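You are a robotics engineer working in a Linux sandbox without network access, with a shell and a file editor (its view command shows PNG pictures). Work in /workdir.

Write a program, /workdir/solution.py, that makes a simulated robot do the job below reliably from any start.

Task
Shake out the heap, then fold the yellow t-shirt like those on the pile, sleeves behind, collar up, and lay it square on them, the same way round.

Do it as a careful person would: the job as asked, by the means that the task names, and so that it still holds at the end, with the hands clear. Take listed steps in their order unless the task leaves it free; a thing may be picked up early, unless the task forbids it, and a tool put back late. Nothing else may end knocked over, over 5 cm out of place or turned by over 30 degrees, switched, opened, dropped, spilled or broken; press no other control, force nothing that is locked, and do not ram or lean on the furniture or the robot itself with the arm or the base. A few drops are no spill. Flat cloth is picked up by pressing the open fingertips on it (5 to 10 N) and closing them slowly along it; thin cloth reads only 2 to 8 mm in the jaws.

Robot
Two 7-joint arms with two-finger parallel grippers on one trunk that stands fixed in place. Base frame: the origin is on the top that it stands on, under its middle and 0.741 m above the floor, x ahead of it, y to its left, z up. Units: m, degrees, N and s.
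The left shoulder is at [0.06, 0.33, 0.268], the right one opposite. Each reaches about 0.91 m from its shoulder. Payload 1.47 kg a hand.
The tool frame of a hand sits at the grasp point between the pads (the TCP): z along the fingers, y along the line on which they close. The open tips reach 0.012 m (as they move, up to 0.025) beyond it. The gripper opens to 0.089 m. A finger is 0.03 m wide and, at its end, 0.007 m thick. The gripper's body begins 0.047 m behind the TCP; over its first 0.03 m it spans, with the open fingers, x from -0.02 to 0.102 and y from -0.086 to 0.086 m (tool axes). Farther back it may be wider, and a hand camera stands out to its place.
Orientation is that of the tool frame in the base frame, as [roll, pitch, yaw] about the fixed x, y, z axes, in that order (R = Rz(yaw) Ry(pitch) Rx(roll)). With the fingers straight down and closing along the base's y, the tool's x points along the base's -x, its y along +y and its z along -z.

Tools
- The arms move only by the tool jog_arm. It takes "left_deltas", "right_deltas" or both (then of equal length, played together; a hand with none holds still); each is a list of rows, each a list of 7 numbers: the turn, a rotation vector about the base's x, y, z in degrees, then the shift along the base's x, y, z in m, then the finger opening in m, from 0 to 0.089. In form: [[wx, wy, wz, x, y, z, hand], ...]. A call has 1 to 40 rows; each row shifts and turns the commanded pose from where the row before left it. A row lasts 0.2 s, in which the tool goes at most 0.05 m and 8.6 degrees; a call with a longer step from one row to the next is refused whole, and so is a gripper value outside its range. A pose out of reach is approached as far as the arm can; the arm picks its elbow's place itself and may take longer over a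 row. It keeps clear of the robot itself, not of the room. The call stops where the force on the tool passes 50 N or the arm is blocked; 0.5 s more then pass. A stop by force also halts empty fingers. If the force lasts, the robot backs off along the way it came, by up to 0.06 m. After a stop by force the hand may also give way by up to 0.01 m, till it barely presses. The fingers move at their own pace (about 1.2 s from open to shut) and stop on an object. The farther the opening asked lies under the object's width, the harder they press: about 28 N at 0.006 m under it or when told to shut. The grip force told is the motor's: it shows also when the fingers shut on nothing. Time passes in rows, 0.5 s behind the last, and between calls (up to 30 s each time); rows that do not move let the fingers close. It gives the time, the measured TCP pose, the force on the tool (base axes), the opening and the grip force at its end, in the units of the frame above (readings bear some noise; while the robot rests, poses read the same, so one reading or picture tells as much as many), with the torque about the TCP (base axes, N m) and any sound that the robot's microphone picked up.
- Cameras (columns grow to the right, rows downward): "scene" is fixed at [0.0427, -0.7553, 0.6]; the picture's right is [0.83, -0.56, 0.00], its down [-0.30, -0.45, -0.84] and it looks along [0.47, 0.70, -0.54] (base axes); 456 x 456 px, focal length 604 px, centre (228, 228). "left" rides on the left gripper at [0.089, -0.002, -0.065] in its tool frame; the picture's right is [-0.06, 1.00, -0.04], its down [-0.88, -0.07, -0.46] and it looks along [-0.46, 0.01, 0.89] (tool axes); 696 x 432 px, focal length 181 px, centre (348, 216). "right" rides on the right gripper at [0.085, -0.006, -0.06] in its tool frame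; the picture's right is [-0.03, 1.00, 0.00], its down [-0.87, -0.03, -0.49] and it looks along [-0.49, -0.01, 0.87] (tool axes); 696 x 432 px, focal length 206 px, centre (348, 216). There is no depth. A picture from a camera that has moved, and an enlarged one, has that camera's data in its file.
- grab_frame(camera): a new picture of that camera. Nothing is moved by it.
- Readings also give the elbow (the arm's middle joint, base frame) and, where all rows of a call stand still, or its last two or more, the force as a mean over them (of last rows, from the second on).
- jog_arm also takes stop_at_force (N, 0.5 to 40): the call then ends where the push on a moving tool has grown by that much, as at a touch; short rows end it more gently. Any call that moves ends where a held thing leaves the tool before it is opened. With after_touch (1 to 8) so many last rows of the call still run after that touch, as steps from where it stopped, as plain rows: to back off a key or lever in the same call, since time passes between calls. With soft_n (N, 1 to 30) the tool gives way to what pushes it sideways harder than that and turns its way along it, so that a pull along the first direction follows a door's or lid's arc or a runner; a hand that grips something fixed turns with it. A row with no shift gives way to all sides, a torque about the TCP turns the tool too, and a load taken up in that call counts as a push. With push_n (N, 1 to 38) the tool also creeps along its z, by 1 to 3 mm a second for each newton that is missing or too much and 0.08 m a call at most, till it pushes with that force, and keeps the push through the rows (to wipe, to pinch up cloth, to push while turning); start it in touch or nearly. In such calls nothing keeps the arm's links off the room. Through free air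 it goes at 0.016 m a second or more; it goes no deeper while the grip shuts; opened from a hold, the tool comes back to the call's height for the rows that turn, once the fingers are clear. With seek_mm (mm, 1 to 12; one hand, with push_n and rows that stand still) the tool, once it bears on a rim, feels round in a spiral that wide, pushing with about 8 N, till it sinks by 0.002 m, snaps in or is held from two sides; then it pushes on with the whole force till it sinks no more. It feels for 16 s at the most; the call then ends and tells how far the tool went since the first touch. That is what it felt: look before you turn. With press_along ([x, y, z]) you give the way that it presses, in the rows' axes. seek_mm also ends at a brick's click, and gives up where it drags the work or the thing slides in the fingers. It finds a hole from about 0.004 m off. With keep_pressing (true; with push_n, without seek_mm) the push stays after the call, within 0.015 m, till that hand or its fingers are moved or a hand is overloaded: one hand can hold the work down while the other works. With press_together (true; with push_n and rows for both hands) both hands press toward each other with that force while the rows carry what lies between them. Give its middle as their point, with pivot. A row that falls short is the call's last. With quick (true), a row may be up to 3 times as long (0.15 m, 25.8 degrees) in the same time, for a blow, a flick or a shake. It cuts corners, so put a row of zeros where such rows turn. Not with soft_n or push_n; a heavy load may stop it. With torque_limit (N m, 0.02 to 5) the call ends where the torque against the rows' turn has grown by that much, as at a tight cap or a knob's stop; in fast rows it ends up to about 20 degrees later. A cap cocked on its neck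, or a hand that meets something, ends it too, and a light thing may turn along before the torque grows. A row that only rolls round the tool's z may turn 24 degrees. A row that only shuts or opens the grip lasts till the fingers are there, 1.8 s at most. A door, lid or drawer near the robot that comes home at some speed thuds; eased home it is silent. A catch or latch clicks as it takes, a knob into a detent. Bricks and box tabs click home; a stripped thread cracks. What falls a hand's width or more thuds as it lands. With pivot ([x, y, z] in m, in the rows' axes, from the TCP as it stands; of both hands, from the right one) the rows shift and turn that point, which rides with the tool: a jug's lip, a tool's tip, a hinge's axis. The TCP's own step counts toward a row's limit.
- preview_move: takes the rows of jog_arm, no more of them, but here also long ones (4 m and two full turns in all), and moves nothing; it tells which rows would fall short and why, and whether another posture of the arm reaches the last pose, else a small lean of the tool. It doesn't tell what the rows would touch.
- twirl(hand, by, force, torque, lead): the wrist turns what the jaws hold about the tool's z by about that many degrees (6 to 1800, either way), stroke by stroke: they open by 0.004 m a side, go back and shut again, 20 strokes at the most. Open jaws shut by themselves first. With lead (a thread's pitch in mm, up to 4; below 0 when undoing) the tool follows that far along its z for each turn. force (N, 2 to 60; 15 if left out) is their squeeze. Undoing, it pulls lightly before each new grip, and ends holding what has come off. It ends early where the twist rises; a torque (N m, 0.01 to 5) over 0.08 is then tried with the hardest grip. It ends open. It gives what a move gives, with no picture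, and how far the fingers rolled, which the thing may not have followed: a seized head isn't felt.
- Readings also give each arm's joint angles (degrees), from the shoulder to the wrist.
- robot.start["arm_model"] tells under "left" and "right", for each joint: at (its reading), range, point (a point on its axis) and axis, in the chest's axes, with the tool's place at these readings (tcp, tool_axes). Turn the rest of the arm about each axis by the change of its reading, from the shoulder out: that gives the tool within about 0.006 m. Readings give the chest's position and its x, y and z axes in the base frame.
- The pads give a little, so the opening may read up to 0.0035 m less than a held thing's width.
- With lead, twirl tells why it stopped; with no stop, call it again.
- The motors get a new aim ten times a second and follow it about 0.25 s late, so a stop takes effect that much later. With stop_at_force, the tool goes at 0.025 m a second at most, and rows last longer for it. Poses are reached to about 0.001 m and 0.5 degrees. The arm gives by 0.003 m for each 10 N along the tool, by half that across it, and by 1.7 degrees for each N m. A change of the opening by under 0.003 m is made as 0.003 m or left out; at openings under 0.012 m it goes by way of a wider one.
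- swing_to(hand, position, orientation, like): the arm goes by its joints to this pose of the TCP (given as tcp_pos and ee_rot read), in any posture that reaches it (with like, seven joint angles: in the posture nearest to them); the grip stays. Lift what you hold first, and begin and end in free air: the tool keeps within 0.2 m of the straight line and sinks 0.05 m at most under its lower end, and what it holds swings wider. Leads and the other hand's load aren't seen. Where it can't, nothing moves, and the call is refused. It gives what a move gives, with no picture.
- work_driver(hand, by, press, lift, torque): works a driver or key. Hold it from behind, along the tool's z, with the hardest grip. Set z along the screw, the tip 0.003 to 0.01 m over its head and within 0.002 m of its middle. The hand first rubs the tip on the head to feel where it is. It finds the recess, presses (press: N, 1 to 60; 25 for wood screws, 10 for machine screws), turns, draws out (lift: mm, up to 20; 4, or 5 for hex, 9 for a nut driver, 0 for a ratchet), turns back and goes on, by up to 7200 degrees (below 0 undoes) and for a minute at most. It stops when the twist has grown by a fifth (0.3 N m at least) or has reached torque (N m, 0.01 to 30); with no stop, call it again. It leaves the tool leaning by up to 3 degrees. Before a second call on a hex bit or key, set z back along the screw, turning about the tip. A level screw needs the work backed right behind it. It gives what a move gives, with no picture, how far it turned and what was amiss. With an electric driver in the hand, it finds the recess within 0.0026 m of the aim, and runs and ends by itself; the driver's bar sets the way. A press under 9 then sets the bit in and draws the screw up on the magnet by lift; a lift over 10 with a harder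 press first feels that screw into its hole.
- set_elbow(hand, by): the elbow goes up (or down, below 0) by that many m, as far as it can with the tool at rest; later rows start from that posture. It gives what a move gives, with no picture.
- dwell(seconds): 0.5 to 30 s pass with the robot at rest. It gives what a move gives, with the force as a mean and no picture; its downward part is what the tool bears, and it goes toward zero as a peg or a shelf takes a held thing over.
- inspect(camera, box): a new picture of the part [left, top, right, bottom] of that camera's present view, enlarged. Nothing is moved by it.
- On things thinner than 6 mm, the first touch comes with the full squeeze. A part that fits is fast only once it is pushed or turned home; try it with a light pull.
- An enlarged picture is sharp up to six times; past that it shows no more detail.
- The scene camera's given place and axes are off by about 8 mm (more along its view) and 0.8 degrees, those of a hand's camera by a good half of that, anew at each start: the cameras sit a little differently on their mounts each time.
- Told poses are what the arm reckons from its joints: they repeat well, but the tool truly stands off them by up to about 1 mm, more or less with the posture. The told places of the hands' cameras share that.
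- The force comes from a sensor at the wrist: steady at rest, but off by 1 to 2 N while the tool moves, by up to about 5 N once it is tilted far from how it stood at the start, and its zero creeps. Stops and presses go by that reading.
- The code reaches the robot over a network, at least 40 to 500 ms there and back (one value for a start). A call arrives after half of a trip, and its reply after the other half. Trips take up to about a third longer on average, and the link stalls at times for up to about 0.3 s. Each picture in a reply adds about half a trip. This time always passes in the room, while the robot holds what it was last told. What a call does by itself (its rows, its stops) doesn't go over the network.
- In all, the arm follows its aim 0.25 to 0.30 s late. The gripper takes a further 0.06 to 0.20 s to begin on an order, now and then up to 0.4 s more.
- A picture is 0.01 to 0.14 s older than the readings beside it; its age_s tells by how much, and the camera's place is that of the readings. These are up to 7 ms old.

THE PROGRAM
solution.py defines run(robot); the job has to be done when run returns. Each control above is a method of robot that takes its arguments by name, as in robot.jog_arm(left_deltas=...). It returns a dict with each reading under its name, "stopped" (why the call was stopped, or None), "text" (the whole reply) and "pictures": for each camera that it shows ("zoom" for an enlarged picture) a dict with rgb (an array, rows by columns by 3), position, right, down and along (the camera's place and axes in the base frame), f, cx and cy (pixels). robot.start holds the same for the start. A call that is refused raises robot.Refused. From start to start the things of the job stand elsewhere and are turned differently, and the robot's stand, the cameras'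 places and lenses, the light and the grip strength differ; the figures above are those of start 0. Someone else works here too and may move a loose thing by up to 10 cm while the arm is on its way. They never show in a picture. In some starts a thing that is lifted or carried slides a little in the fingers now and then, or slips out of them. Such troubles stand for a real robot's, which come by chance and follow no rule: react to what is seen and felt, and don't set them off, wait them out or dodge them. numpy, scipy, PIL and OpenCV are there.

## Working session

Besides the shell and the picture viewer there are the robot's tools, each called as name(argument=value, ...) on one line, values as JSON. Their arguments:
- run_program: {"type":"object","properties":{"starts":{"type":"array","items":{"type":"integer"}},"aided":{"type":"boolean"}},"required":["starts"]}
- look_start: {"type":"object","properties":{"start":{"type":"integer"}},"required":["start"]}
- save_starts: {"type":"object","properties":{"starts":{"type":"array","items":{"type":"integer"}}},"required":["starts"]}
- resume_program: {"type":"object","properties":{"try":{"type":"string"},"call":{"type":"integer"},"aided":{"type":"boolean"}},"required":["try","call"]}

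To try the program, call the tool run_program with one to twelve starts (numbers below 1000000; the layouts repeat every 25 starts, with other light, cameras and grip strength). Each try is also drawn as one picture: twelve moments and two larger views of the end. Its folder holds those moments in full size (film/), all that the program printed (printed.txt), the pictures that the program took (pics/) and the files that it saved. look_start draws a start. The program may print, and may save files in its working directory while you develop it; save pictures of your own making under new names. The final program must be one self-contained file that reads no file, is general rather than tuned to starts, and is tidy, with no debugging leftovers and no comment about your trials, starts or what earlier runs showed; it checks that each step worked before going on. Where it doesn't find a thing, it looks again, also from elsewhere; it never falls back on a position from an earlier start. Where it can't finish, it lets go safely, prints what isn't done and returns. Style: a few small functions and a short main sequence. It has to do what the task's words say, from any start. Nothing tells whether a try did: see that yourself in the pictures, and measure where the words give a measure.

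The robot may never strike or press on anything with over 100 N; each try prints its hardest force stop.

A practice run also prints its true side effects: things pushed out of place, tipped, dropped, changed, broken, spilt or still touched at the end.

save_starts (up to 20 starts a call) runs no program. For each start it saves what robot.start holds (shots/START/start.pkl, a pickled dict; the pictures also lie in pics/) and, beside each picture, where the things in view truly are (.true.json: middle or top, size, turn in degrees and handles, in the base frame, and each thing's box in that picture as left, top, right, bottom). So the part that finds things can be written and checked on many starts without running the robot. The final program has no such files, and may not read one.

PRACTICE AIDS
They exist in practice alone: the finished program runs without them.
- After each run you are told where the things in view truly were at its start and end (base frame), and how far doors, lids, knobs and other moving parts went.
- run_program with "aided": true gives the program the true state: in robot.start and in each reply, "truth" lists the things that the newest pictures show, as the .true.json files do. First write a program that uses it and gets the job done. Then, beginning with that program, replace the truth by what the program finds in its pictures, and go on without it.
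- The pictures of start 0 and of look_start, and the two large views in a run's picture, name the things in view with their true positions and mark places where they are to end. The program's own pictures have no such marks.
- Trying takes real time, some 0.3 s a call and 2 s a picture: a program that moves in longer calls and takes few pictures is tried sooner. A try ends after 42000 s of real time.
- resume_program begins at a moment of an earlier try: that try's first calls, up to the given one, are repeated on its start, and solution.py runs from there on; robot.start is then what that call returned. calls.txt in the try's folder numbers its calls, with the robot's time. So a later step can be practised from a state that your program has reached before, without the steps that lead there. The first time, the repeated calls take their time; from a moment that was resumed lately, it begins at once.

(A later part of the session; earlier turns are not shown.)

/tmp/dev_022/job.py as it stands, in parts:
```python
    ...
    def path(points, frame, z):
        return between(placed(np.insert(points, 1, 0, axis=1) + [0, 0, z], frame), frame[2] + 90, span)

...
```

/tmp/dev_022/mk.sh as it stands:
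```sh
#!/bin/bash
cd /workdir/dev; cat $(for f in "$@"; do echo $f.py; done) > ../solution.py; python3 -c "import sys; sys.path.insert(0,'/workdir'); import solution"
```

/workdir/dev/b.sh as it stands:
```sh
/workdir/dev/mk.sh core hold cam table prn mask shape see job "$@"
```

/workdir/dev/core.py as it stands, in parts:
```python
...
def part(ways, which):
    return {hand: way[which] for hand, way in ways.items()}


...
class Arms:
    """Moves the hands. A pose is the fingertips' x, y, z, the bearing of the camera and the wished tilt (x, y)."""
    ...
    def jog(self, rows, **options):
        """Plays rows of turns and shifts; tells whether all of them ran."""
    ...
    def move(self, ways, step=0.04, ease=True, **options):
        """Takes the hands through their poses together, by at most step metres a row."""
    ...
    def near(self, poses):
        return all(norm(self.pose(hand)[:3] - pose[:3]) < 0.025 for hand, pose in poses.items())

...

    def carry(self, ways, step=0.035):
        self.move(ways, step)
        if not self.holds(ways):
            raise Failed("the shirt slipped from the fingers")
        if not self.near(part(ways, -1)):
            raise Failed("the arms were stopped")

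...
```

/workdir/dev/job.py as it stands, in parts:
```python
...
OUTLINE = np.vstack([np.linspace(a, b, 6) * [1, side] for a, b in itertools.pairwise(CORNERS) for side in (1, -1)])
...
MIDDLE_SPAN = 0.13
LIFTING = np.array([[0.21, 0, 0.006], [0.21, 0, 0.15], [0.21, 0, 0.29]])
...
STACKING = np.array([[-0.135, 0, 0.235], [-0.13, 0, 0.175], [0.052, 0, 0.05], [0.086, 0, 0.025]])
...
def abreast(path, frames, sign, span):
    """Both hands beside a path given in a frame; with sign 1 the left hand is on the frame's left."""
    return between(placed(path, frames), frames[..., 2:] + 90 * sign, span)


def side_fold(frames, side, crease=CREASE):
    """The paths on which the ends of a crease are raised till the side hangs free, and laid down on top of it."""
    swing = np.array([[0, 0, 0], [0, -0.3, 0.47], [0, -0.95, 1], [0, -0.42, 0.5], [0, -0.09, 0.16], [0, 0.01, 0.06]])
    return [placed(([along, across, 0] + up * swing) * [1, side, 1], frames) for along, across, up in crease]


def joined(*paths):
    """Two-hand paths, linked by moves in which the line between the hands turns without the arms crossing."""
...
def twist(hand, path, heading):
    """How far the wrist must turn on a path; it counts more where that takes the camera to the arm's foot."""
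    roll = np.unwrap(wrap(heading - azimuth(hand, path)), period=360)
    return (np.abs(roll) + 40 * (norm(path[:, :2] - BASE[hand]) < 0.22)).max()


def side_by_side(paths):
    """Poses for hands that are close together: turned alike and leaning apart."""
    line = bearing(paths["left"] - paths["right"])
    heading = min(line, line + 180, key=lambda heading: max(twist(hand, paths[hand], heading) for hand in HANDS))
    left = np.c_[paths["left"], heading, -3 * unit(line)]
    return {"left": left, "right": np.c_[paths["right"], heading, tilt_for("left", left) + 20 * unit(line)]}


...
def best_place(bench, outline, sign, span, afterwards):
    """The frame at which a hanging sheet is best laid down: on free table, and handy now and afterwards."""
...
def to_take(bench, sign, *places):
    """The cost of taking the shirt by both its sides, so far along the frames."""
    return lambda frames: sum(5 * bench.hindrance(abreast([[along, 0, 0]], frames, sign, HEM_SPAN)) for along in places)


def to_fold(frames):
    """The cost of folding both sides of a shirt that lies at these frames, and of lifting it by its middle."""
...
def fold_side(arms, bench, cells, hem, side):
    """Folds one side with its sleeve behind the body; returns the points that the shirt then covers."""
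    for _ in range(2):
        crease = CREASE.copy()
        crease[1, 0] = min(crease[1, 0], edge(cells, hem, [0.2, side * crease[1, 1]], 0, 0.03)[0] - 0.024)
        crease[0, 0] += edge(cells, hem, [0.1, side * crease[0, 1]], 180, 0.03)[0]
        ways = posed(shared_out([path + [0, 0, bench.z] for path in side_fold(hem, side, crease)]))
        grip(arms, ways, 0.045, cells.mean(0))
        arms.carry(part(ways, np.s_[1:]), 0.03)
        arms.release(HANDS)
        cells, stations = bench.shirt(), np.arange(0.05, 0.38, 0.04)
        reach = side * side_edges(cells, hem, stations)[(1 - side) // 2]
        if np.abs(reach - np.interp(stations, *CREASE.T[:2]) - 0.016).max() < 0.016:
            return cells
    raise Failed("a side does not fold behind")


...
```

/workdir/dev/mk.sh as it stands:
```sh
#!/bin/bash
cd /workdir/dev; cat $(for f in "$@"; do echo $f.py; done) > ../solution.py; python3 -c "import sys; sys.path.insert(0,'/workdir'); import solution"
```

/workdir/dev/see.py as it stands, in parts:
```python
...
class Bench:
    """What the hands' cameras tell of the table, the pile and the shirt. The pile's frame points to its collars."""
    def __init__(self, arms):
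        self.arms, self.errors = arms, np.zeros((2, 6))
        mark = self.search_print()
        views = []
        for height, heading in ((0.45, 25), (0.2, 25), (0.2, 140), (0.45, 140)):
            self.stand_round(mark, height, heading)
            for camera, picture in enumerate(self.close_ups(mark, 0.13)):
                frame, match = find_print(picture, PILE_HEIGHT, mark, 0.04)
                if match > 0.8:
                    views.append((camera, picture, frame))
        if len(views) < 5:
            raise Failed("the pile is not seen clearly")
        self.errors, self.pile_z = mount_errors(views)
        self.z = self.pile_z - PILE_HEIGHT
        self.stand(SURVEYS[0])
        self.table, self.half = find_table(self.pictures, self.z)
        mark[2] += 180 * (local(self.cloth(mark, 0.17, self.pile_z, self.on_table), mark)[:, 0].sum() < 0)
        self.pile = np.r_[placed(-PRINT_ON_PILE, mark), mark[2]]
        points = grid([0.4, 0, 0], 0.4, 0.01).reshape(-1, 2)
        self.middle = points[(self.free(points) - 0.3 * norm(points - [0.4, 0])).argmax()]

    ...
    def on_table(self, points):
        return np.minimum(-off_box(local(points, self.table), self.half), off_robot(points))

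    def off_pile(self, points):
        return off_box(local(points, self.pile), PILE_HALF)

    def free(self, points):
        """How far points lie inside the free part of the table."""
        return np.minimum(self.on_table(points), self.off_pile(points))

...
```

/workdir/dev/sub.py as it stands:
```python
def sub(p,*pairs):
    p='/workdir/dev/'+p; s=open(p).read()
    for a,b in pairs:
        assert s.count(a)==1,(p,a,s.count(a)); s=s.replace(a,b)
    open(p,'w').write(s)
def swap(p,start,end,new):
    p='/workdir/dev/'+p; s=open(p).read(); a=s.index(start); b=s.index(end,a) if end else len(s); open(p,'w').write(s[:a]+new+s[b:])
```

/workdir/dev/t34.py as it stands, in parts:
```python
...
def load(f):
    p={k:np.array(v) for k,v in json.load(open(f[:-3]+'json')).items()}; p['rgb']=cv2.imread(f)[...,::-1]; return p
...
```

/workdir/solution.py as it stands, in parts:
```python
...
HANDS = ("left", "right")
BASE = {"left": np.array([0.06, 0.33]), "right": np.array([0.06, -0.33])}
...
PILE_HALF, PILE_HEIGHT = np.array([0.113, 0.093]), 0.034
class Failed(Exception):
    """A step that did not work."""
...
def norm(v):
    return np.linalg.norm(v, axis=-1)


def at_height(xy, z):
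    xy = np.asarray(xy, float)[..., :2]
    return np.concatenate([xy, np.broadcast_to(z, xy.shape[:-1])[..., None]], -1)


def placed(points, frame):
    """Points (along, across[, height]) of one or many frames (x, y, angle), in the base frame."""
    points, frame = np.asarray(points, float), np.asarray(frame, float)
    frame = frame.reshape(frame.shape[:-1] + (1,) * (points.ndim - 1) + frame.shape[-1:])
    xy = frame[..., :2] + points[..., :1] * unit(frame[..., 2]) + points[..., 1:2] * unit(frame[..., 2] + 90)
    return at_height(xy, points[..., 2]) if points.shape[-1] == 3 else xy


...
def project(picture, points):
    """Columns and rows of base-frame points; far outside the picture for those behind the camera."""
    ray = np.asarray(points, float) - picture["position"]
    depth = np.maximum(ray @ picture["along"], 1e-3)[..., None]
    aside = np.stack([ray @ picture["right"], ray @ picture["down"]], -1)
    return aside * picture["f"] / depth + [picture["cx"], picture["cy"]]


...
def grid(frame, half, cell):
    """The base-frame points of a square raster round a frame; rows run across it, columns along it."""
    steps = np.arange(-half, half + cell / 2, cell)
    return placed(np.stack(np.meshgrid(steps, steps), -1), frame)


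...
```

```bash
cd /workdir; cat > /tmp/e.py <<'E'
import sys; sys.path.insert(0,'/workdir/dev')
from sub import *
sub('job.py',("- 0.016).max() < 0.016:","- 0.016).max() < 0.026:"))
sub('see.py',("""        views = []
""","""        if mark[0] < 0:
            raise Failed("the pile stands behind the trunk, where the hands cannot carry the shirt together")
        views = []
"""))
E
python3 /tmp/e.py; dev/b.sh; cat > dev/t36.py <<'E'
# planner on made-up layouts
import sys,glob,re,pickle,time; sys.path.insert(0,'/workdir')
import os; os.chdir('/tmp')
from solution import *
done={}
for d in sorted(glob.glob('/workdir/runs/0[4-9]*/d.pkl'))[::-1]:
    d=d[:-6]
    if not d[-3:].isdigit() or d[-8:-3]!='start': continue
    n=int(d[-3:])%25; D=pickle.load(open(d+'/d.pkl','rb')).get('bench')
    if n not in done and D and 'half' in D: done[n]={k:D[k] for k in ('table','half','pile','pile_z','z')}
rng=np.random.default_rng(int(sys.argv[1])); f=lambda v:np.round(v*[1000,1000,1]).astype(int).tolist(); N=0
for rep in range(int(sys.argv[2])):
  for n,D in done.items():
    B=Bench.__new__(Bench); vars(B).update(D); s=int(sys.argv[1])>0
    T=s*rng.normal(size=3)*[.015,.015,3]; mv=lambda F:np.r_[placed(F[:2]-[.35,0],T+[.35,0,0]),F[2]+T[2]]
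    B.table,B.pile=mv(B.table),mv(B.pile)+s*rng.normal(size=3)*[.025,.025,10]
    if B.on_table(placed(np.array(list(itertools.product((-1,0,1),repeat=2)))*PILE_HALF,B.pile)).min()<-.012: continue
    points = grid([0.4, 0, 0], 0.4, 0.01).reshape(-1, 2); B.middle = points[(B.free(points) - 0.3 * norm(points - [0.4, 0])).argmax()]
    O=np.vstack([np.clip(OUTLINE,[0,-.17],[.3,.17]),[[0,.22],[0,-.22]]]); F=best_place(B,O,-1,.42,to_take(B,1,.275)); G=best_place(B,OUTLINE,-1,.298,to_fold)
    P=joined(abreast(LIFTING,G,-1,MIDDLE_SPAN),abreast(STACKING+[0,0,B.pile_z],B.pile+[0,0,180],1,MIDDLE_SPAN)); W=side_by_side(P)
    e,p=1000*B.on_table(placed([[0,.16],[0,-.16]],G)).min(),1000*B.off_pile(placed(OUTLINE,G)).min(); c=1000*min(B.off_pile(q[0]) for sd in (1,-1) for q in side_fold(G,sd))
    tw=[round(twist(h,P[h],W[h][:,3])) for h in HANDS]; foot=1000*norm(P['left'][:,:2]-BASE['left']).min(); pole=1000*min(norm(P[h][:,:2]).min() for h in HANDS); N+=1
    if not s or e<-10 or p<-12 or to_fold(G)>4 or foot<110 or pole<110 or to_take(B,1,.275)(F)>2:
        print(n,f(B.pile),'t%.1f'%to_take(B,1,.275)(F),f(G),'e%.0f p%.0f c%.0f f%.1f'%(e,p,c,to_fold(G)),tw,'foot %.0f pole %.0f'%(foot,pole))
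print(N)
E
python3 dev/t36.py 0 1 > /tmp/o1 & python3 dev/t36.py 1 5 > /tmp/o2; wait; cat /tmp/o1 | cut -d']' -f1,3- ; cat /tmp/o2
```

```text
13 [256, 253, 226] e24 p70 c221 f2.0 [92, 115] foot 139 pole 231
16 [169, 182, 232] e4 p5 c26 f2.1 [99, 137] foot 111 pole 120
11 [224, 202, 228] e39 p35 c59 f2.0 [80, 139] foot 157 pole 169
3 [225, 202, 202] e21 p35 c76 f2.1 [93, 151] foot 119 pole 154
0 [213, 149, 203] e20 p26 c55 f2.1 [78, 151] foot 173 pole 121
23 [337, 98, 230] e29 p14 c44 f2.3 [80, 136] foot 301 pole 204
20 [482, 163, 175] e27 p-6 c139 f2.0 [127, 63] foot 307 pole 360
7 [323, 69, 243] e27 p-2 c23 f2.1 [81, 136] foot 289 pole 206
6 [440, 112, 154] e19 p6 c100 f2.2 [99, 32] foot 304 pole 300
5 [252, 110, 250] e-4 p-4 c48 f2.0 [89, 153] foot 198 pole 145
4 [214, 70, 192] e2 p2 c33 f2.8 [190, 66] foot 224 pole 98
2 [387, 187, 206] e50 p-9 c177 f2.8 [57, 138] foot 228 pole 292
22 [502, 136, 154] e45 p6 c129 f2.0 [109, 40] foot 358 pole 361
19 [307, 183, 216] e26 p10 c137 f2.0 [46, 119] foot 199 pole 223
18 [227, 94, 223] e25 p27 c55 f2.0 [77, 140] foot 221 pole 97
15 [290, 175, 204] e89 p32 c71 f2.0 [73, 139] foot 170 pole 202
12 [259, 160, 240] e24 p23 c49 f2.0 [84, 150] foot 193 pole 155
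10 [278, 117, 207] e32 p27 c51 f2.0 [77, 140] foot 228 pole 170
9 [351, 188, 213] e86 p29 c76 f2.0 [70, 134] foot 214 pole 264
1 [292, 133, 198] e17 p16 c43 f2.0 [85, 152] foot 194 pole 185
17 [314, 131, 220] e39 p23 c46 f2.0 [82, 144] foot 260 pole 193
21 [258, 82, 230] e34 p27 c54 f2.0 [80, 137] foot 246 pole 123
8 [277, 60, 202] e101 p19 c40 f2.0 [82, 141] foot 268 pole 146
23
16 [165, 188, 239] t0.4 [586, -148, 158] e1 p3 c32 f2.0 [69, 146] foot 99 pole 113
0 [163, 127, 205] t0.2 [543, -302, 142] e13 p39 c64 f2.3 [78, 155] foot 173 pole 70
5 [259, 57, 250] t0.3 [554, -414, 135] e-11 p-9 c12 f2.2 [80, 139] foot 239 pole 159
4 [191, 86, 184] t0.2 [599, -294, 135] e-3 p-6 c60 f2.3 [90, 175] foot 189 pole 63
21 [230, 86, 233] t0.1 [678, -249, 150] e31 p28 c57 f2.0 [78, 138] foot 218 pole 99
7 [406, 95, 229] t0.1 [573, -392, 142] e29 p-12 c94 f2.5 [73, 130] foot 360 pole 271
4 [267, 14, 201] t0.3 [539, -414, 135] e-8 p-17 c5 f2.4 [79, 139] foot 308 pole 120
18 [212, 65, 226] t0.1 [584, -354, 135] e23 p28 c60 f2.0 [86, 148] foot 228 pole 73
0 [191, 154, 199] t0.0 [573, -272, 142] e15 p25 c56 f2.0 [86, 158] foot 158 pole 97
4 [237, 82, 191] t0.1 [502, -373, 128] e-13 p-14 c10 f2.8 [89, 162] foot 212 pole 118
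13 [209, 286, 230] t0.0 [618, 82, -142] e17 p98 c247 f2.0 [103, 117] foot 103 pole 222
3 [237, 220, 202] t0.0 [601, -178, 158] e32 p25 c76 f2.0 [99, 148] foot 104 pole 175
5 [224, 109, 236] t0.2 [554, -339, 135] e18 p10 c49 f2.0 [85, 152] foot 194 pole 101
4 [225, 93, 186] t0.2 [524, -369, 135] e1 p-0 c36 f2.2 [81, 168] foot 187 pole 98
12 [194, 121, 244] t0.2 [588, -302, 142] e26 p31 c67 f2.0 [79, 145] foot 153 pole 81
0 [195, 149, 200] t0.2 [558, -287, 142] e16 p26 c60 f2.1 [85, 157] foot 164 pole 99
4 [236, 42, 200] t0.1 [524, -399, 135] e-1 p-2 c22 f2.6 [79, 146] foot 272 pole 105
18 [220, 95, 231] t0.2 [603, -317, 142] e25 p27 c59 f2.0 [79, 142] foot 207 pole 90
112
```

```bash
cd /workdir; cat > /tmp/e.py <<'E'
import sys; sys.path.insert(0,'/workdir/dev')
from sub import *
sub('core.py',("""    def carry(self, ways, step=0.035):
        self.move(ways, step)
""",'''    def carry(self, ways, step=0.035):
        """Takes the held shirt along the ways, and straight on to their ends from a pose that is out of reach."""
        if not self.move(ways, step) and not self.reading["stopped"] and not self.near(part(ways, -1)):
            self.move(part(ways, np.s_[-2:]), step)
'''))
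E
python3 /tmp/e.py; cat > dev/x16.py <<'E'
LIMIT = 800
FAULT = {1: ("lay_by_hem", 1, ["left"]), 8: ("fold_side", 2, ["left"]), 10: ("lay_on_pile", 1, HANDS), 12: ("lay_on_pile", 1, ["right"]), 17: ("open_out", 1, ["right"]), 21: ("lay_by_hem", 1, HANDS)}.get(START % 25); SEEN = [0]
_carry = Arms.carry
def carry(self, ways, step=0.035):
    import traceback
    if FAULT and FAULT[0] in [f.name for f in traceback.extract_stack()]:
        SEEN[0] += 1
        if SEEN[0] == FAULT[1]:
            k = 2 if FAULT[0] == "fold_side" else -1
            _carry(self, part(ways, np.s_[:k]), step); print("drop", FAULT)
            self.jog({h: [[0] * 6 + [0.04]] for h in FAULT[2]}); self.jog({h: [[0] * 5 + [0.02, 0.04]] * 2 for h in FAULT[2]}); self.jog({h: [[0] * 6 + [0.0]] for h in FAULT[2]})
            ways = part(ways, np.s_[k:])
    _carry(self, ways, step)
Arms.carry = carry
E
dev/b.sh dbg dbg2 res x16; python3 dev/smoke.py 056_start760 2>&1 | tail -3; python3 dev/smoke.py 058_start775 2>&1 | tail -3
```

```text
FAILED t=0 the shirt's front is not on top of the pile
end t=0 ([0.0, -0.0], 0.0, 0.033) [-0.114 -0.09 ] [0.106 0.09 ]
smoke done [11]
end t=0 ([0.0, -0.0], 0.0, 0.033) [-0.118 -0.09 ] [0.104 0.094]
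smoke done [5]
```

run_program(starts=[801,808,810,812,817,821], aided=true)

```text
start 801: the simulator could not run this start; take another

start 808: the simulator could not run this start; take another

start 810: the simulator could not run this start; take another

start 812: the simulator could not run this start; take another

start 817: the simulator could not run this start; take another

start 821: the simulator could not run this start; take another
```

```bash
cd /workdir; ls -d runs/06*; ls runs/061* 2>/dev/null | head -20; df -h /workdir /tmp | cat; du -sh runs; free -m | head -2
```

```text
runs/060_start800
runs/060_start803
runs/060_start811
runs/060_start813
runs/060_start814
runs/060_start816
runs/060_start838
runs/061_start801
runs/061_start808
runs/061_start810
runs/061_start812
runs/061_start817
runs/061_start821
runs/061_start801:
c00.pkl
c01.pkl
c02.pkl
c03.pkl
d.pkl
log.txt
pics
printed.txt
solution.py
v_c00.png
v_c01.png
v_c02.png
v_c03.png

runs/061_start808:
c00.pkl
c01.pkl
c02.pkl
d.pkl
Filesystem      Size  Used Avail Use% Mounted on
/dev/vda        252G   14G   68G  17% /
/dev/vda        252G   14G   68G  17% /
11G	runs
               total        used        free      shared  buff/cache   available
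Mem:            3984         362        3626          13         239        3621
```

```bash
cd /workdir; for d in runs/061*; do echo $d $(cat $d/printed.txt | tail -2 | cut -c1-150) $(stat -c %y $d/log.txt | cut -c12-19) $(tail -1 $d/log.txt | cut -c1-60); done; stat -c %y runs/061_start801/solution.py
```

```text
runs/061_start801 drop ('lay_by_hem', 1, ['left']) FAILED t=121 the shirt slipped from the fingers 19:12:09 ## best_place to_fold [0.539, -0.354, 135.0] -1 room [0.052,
runs/061_start808 19:12:09 jog 17 {} 159s t=82.8 ('l', [0.623, -0.242, 0.005, -112.585,
runs/061_start810 19:12:09 jog 6 {'quick': True} 2s t=140.7 ('l', [0.241, -0.127, 0.161
runs/061_start812 19:12:06 ## pinch 0.045 [0.004, 0.0043] [-0.004, -0.002]
runs/061_start817 drop ('open_out', 1, ['right']) FAILED t=63 the shirt slipped from the fingers 19:11:34 jog 3 {} 21s t=124.2 ('l', [0.399, 0.092, 0.338, 30.2, 0.086
runs/061_start821 drop ('lay_by_hem', 1, ('left', 'right')) FAILED t=122 the shirt slipped from the fingers 19:12:06 jog 3 {} 17s t=157.9 ('l', [0.507, 0.01, 0.513, -90.117, 13.
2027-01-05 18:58:40.893318295 +0000
```

run_program(starts=[826,833,835,837,842,846], aided=true)

```text
start 826: the program ran to its end; ended at 829 s after 506 calls; force stops 0; side effects: none; picture: runs/062_start826/film.png
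truly, at the start (base frame, m): yellow t-shirt middle [0.461, -0.301, 0.022], its own corners (two of the hem, then the upper outer ends) [[0.424, -0.231, -0.008], [0.461, -0.293, -0.008], [0.392, -0.387, -0.009], [0.508, -0.219, -0.009]], the middle of its top edge [0.475, -0.387, -0.005], 21% lying open; folded t-shirt middle [0.29, 0.132, 0.021], turned 107.0 degrees; folded t-shirt middle [0.294, 0.138, 0.0], turned 105.0 degrees
truly, at the end (base frame, m): yellow t-shirt middle [0.38, -0.196, -0.004], its own corners (two of the hem, then the upper outer ends) [[0.63, -0.249, -0.008], [0.411, -0.45, 0.004], [0.201, -0.251, -0.003], [0.449, -0.035, -0.004]], the middle of its top edge [0.253, -0.046, -0.008], 89% lying open
drop ('lay_by_hem', 1, ['left'])
FAILED t=103 the shirt slipped from the fingers
FAILED t=615 the shirt does not come to lie flat
OVER

start 833: the program ran to its end; ended at 549 s after 287 calls; force stops 0; side effects: none; picture: runs/062_start833/film.png
truly, at the start (base frame, m): yellow t-shirt middle [0.55, -0.364, 0.025], its own corners (two of the hem, then the upper outer ends) [[0.49, -0.312, -0.005], [0.548, -0.357, -0.005], [0.517, -0.47, -0.006], [0.564, -0.271, -0.006]], the middle of its top edge [0.594, -0.439, -0.002], 21% lying open; folded t-shirt middle [0.277, 0.059, 0.024], turned 112.0 degrees; folded t-shirt middle [0.279, 0.065, 0.003], turned 109.0 degrees
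truly, at the end (base frame, m): yellow t-shirt middle [0.291, 0.069, 0.05], its own corners (two of the hem, then the upper outer ends) [[0.214, 0.008, 0.05], [0.189, 0.06, 0.051], [0.263, 0.043, 0.057], [0.236, 0.103, 0.055]], the middle of its top edge [0.192, 0.034, 0.043], 26% lying open
drop ('fold_side', 2, ['left'])
FAILED t=216 the shirt slipped from the fingers
end t=544 ([-0.004, -0.004], -2.9, 0.03) [-0.123 -0.104] [0.106 0.092]

start 835: the program ran to its end; ended at 852 s after 481 calls; force stops 0; side effects: none; picture: runs/062_start835/film.png
truly, at the start (base frame, m): yellow t-shirt middle [0.53, -0.305, 0.03], its own corners (two of the hem, then the upper outer ends) [[0.465, -0.259, -0.001], [0.527, -0.298, -0.001], [0.506, -0.413, -0.001], [0.535, -0.211, -0.001]], the middle of its top edge [0.58, -0.376, 0.003], 21% lying open; folded t-shirt middle [0.276, 0.118, 0.029], turned 117.0 degrees; folded t-shirt middle [0.271, 0.129, 0.008], turned 115.0 degrees
truly, at the end (base frame, m): yellow t-shirt middle [0.287, 0.128, 0.057], its own corners (two of the hem, then the upper outer ends) [[0.212, 0.043, 0.041], [0.23, 0.125, 0.061], [0.258, 0.095, 0.052], [0.23, 0.163, 0.072]], the middle of its top edge [0.194, 0.073, 0.041], 26% lying open
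drop ('lay_on_pile', 1, ('left', 'right'))
FAILED t=229 the shirt slipped from the fingers
FAILED t=256 the shirt or the pile is not to be seen
end t=849 ([0.006, 0.008], 0.1, 0.035) [-0.123 -0.101] [0.109 0.097]

start 837: the program ran to its end; ended at 465 s after 298 calls; force stops 0; side effects: none; picture: runs/062_start837/film.png
truly, at the start (base frame, m): yellow t-shirt middle [0.508, -0.228, 0.025], its own corners (two of the hem, then the upper outer ends) [[0.436, -0.196, -0.005], [0.504, -0.222, -0.005], [0.507, -0.338, -0.006], [0.495, -0.134, -0.006]], the middle of its top edge [0.572, -0.286, -0.001], 21% lying open; folded t-shirt middle [0.258, 0.159, 0.025], turned 150.0 degrees; folded t-shirt middle [0.255, 0.159, 0.003], turned 147.0 degrees
truly, at the end (base frame, m): yellow t-shirt middle [0.264, 0.167, 0.05], its own corners (two of the hem, then the upper outer ends) [[0.268, 0.07, 0.049], [0.146, 0.144, 0.055], [0.268, 0.124, 0.05], [0.22, 0.126, 0.055]], the middle of its top edge [0.219, 0.068, 0.037], 29% lying open
drop ('lay_on_pile', 1, ['right'])
FAILED t=212 the shirt slipped from the fingers
end t=462 ([0.01, -0.002], 1.7, 0.036) [-0.127 -0.106] [0.113 0.11 ]

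start 842: the program ran to its end; ended at 309 s after 190 calls; force stops 0; side effects: none; picture: runs/062_start842/film.png
truly, at the start (base frame, m): yellow t-shirt middle [0.503, -0.272, 0.022], its own corners (two of the hem, then the upper outer ends) [[0.428, -0.247, -0.008], [0.498, -0.266, -0.008], [0.513, -0.382, -0.009], [0.481, -0.181, -0.009]], the middle of its top edge [0.573, -0.324, -0.005], 20% lying open; folded t-shirt middle [0.314, 0.13, 0.021], turned 130.0 degrees; folded t-shirt middle [0.306, 0.141, 0.0], turned 128.0 degrees
truly, at the end (base frame, m): yellow t-shirt middle [0.323, 0.139, 0.047], its own corners (two of the hem, then the upper outer ends) [[0.277, 0.055, 0.04], [0.229, 0.123, 0.036], [0.286, 0.082, 0.044], [0.256, 0.145, 0.057]], the middle of its top edge [0.239, 0.062, 0.034], 26% lying open
drop ('open_out', 1, ['right'])
FAILED t=68 the shirt slipped from the fingers
end t=304 ([0.004, 0.0], 0.6, 0.035) [-0.121 -0.095] [0.116 0.094]

start 846: the program ran to its end; ended at 828 s after 467 calls; force stops 0; side effects: none; picture: runs/062_start846/film.png
truly, at the start (base frame, m): yellow t-shirt middle [0.497, -0.346, 0.03], its own corners (two of the hem, then the upper outer ends) [[0.434, -0.298, -0.001], [0.495, -0.339, -0.001], [0.471, -0.453, -0.001], [0.506, -0.252, -0.001]], the middle of its top edge [0.546, -0.418, 0.003], 20% lying open; folded t-shirt middle [0.258, 0.081, 0.029], turned 140.0 degrees; folded t-shirt middle [0.253, 0.087, 0.008], turned 137.0 degrees
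truly, at the end (base frame, m): yellow t-shirt middle [0.265, 0.084, 0.054], its own corners (two of the hem, then the upper outer ends) [[0.239, 0.004, 0.054], [0.163, 0.055, 0.05], [0.257, 0.026, 0.056], [0.196, 0.066, 0.058]], the middle of its top edge [0.201, -0.006, 0.043], 27% lying open
drop ('lay_by_hem', 1, ('left', 'right'))
FAILED t=123 the shirt slipped from the fingers
STOP t=500.7 None ['left hand out of reach, approached as far as the arm can: row 9 (row 9: the arm would meet the other arm; short by 0.098 m and 3.0 degrees)']
STOP t=512.5 None ["left hand out of reach, approached as far as the arm can: row 1 (row 1: the arm would meet the robot's body; short by 0.012 m and 0.0 degrees)"]
STOP t=636.0 None ['left hand out of reach, approached as far as the arm can: row 10 (row 10: the arm would meet the other arm; short by 0.067 m and 4.0 degrees)']
FAILED t=667 the shirt does not come to lie flat
end t=825 ([0.008, 0.005], 0.8, 0.033) [-0.12 -0.1 ] [0.116 0.099]
```

```bash
cd /workdir; dev/b.sh; python3 dev/w.py 165 11 062_start826:2 062_start846:2:-2 062_start835:5:-2
```

```text
(no output)
```

View /tmp/a.png

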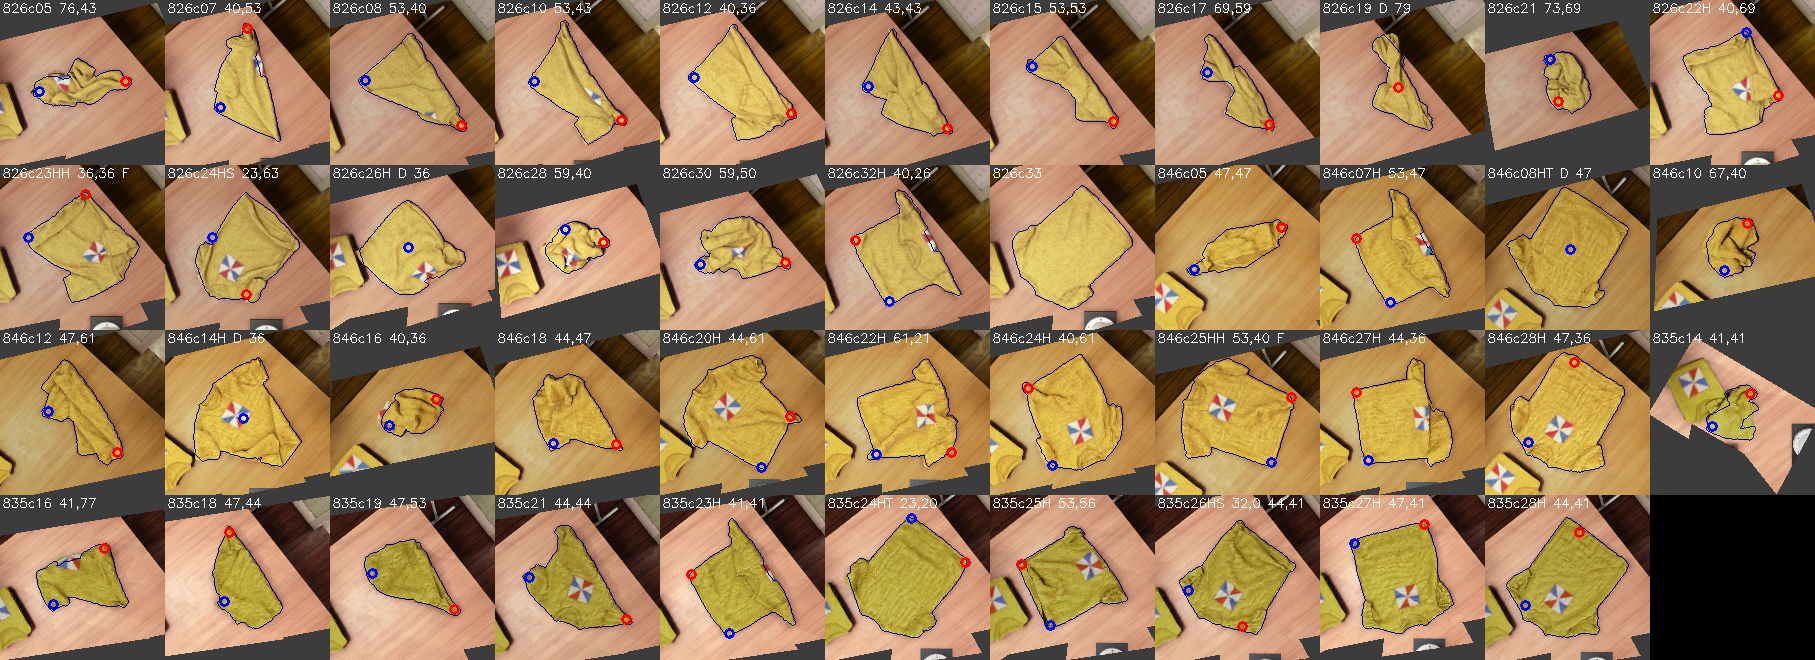

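```bash
cd /workdir; python3 - <<'E'
import cv2,glob,numpy as np,pickle,sys
sys.path.insert(0,'/workdir')
from solution import *
ims=[]
for r in ('056_start751','056_start759','056_start765','056_start762','054_start734','060_start838'):
    D=pickle.load(open(f'/workdir/runs/{r}/d.pkl','rb')); P,pile,z=D['end']
    for p in P:
        c=project(p,at_height(pile,z+.02)); R=.17*p['f']/((at_height(pile,z)-p['position'])@p['along'])
        ims.append(cv2.resize(cv2.getRectSubPix(np.ascontiguousarray(p['rgb'][...,::-1]),(int(2*R),int(2*R)),tuple(map(float,c))),(300,300),interpolation=cv2.INTER_CUBIC))
cv2.imwrite('/tmp/a.png',np.vstack([np.hstack(ims[0::2]),np.hstack(ims[1::2])]))
E
```

```text
(no output)
```

View /tmp/a.png

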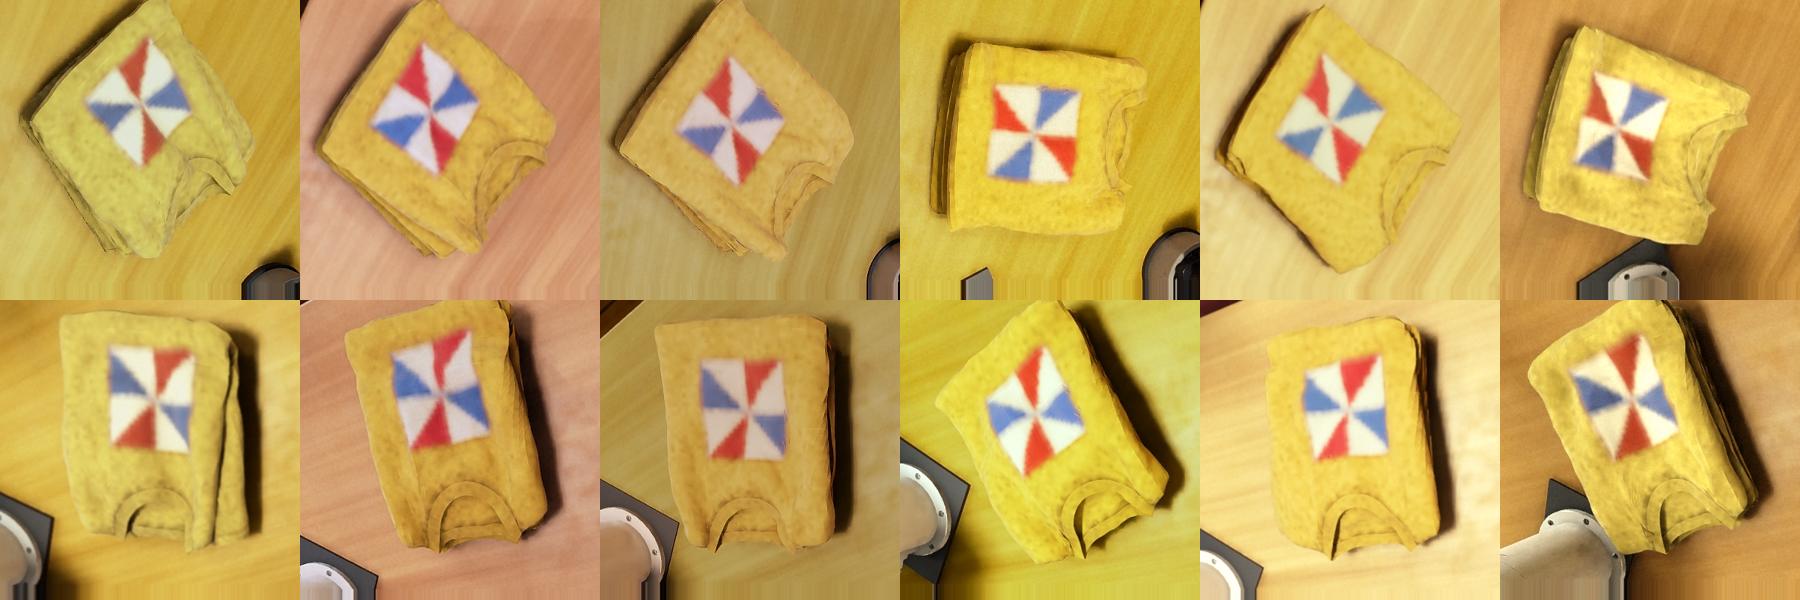

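```bash
cd /workdir && cat dev/b.sh && wc -l dev/*.py | tail -1 && wc -l solution.py
```

```text
/workdir/dev/mk.sh core hold cam table prn mask shape see job "$@"
  5939 total
1106 solution.py
```

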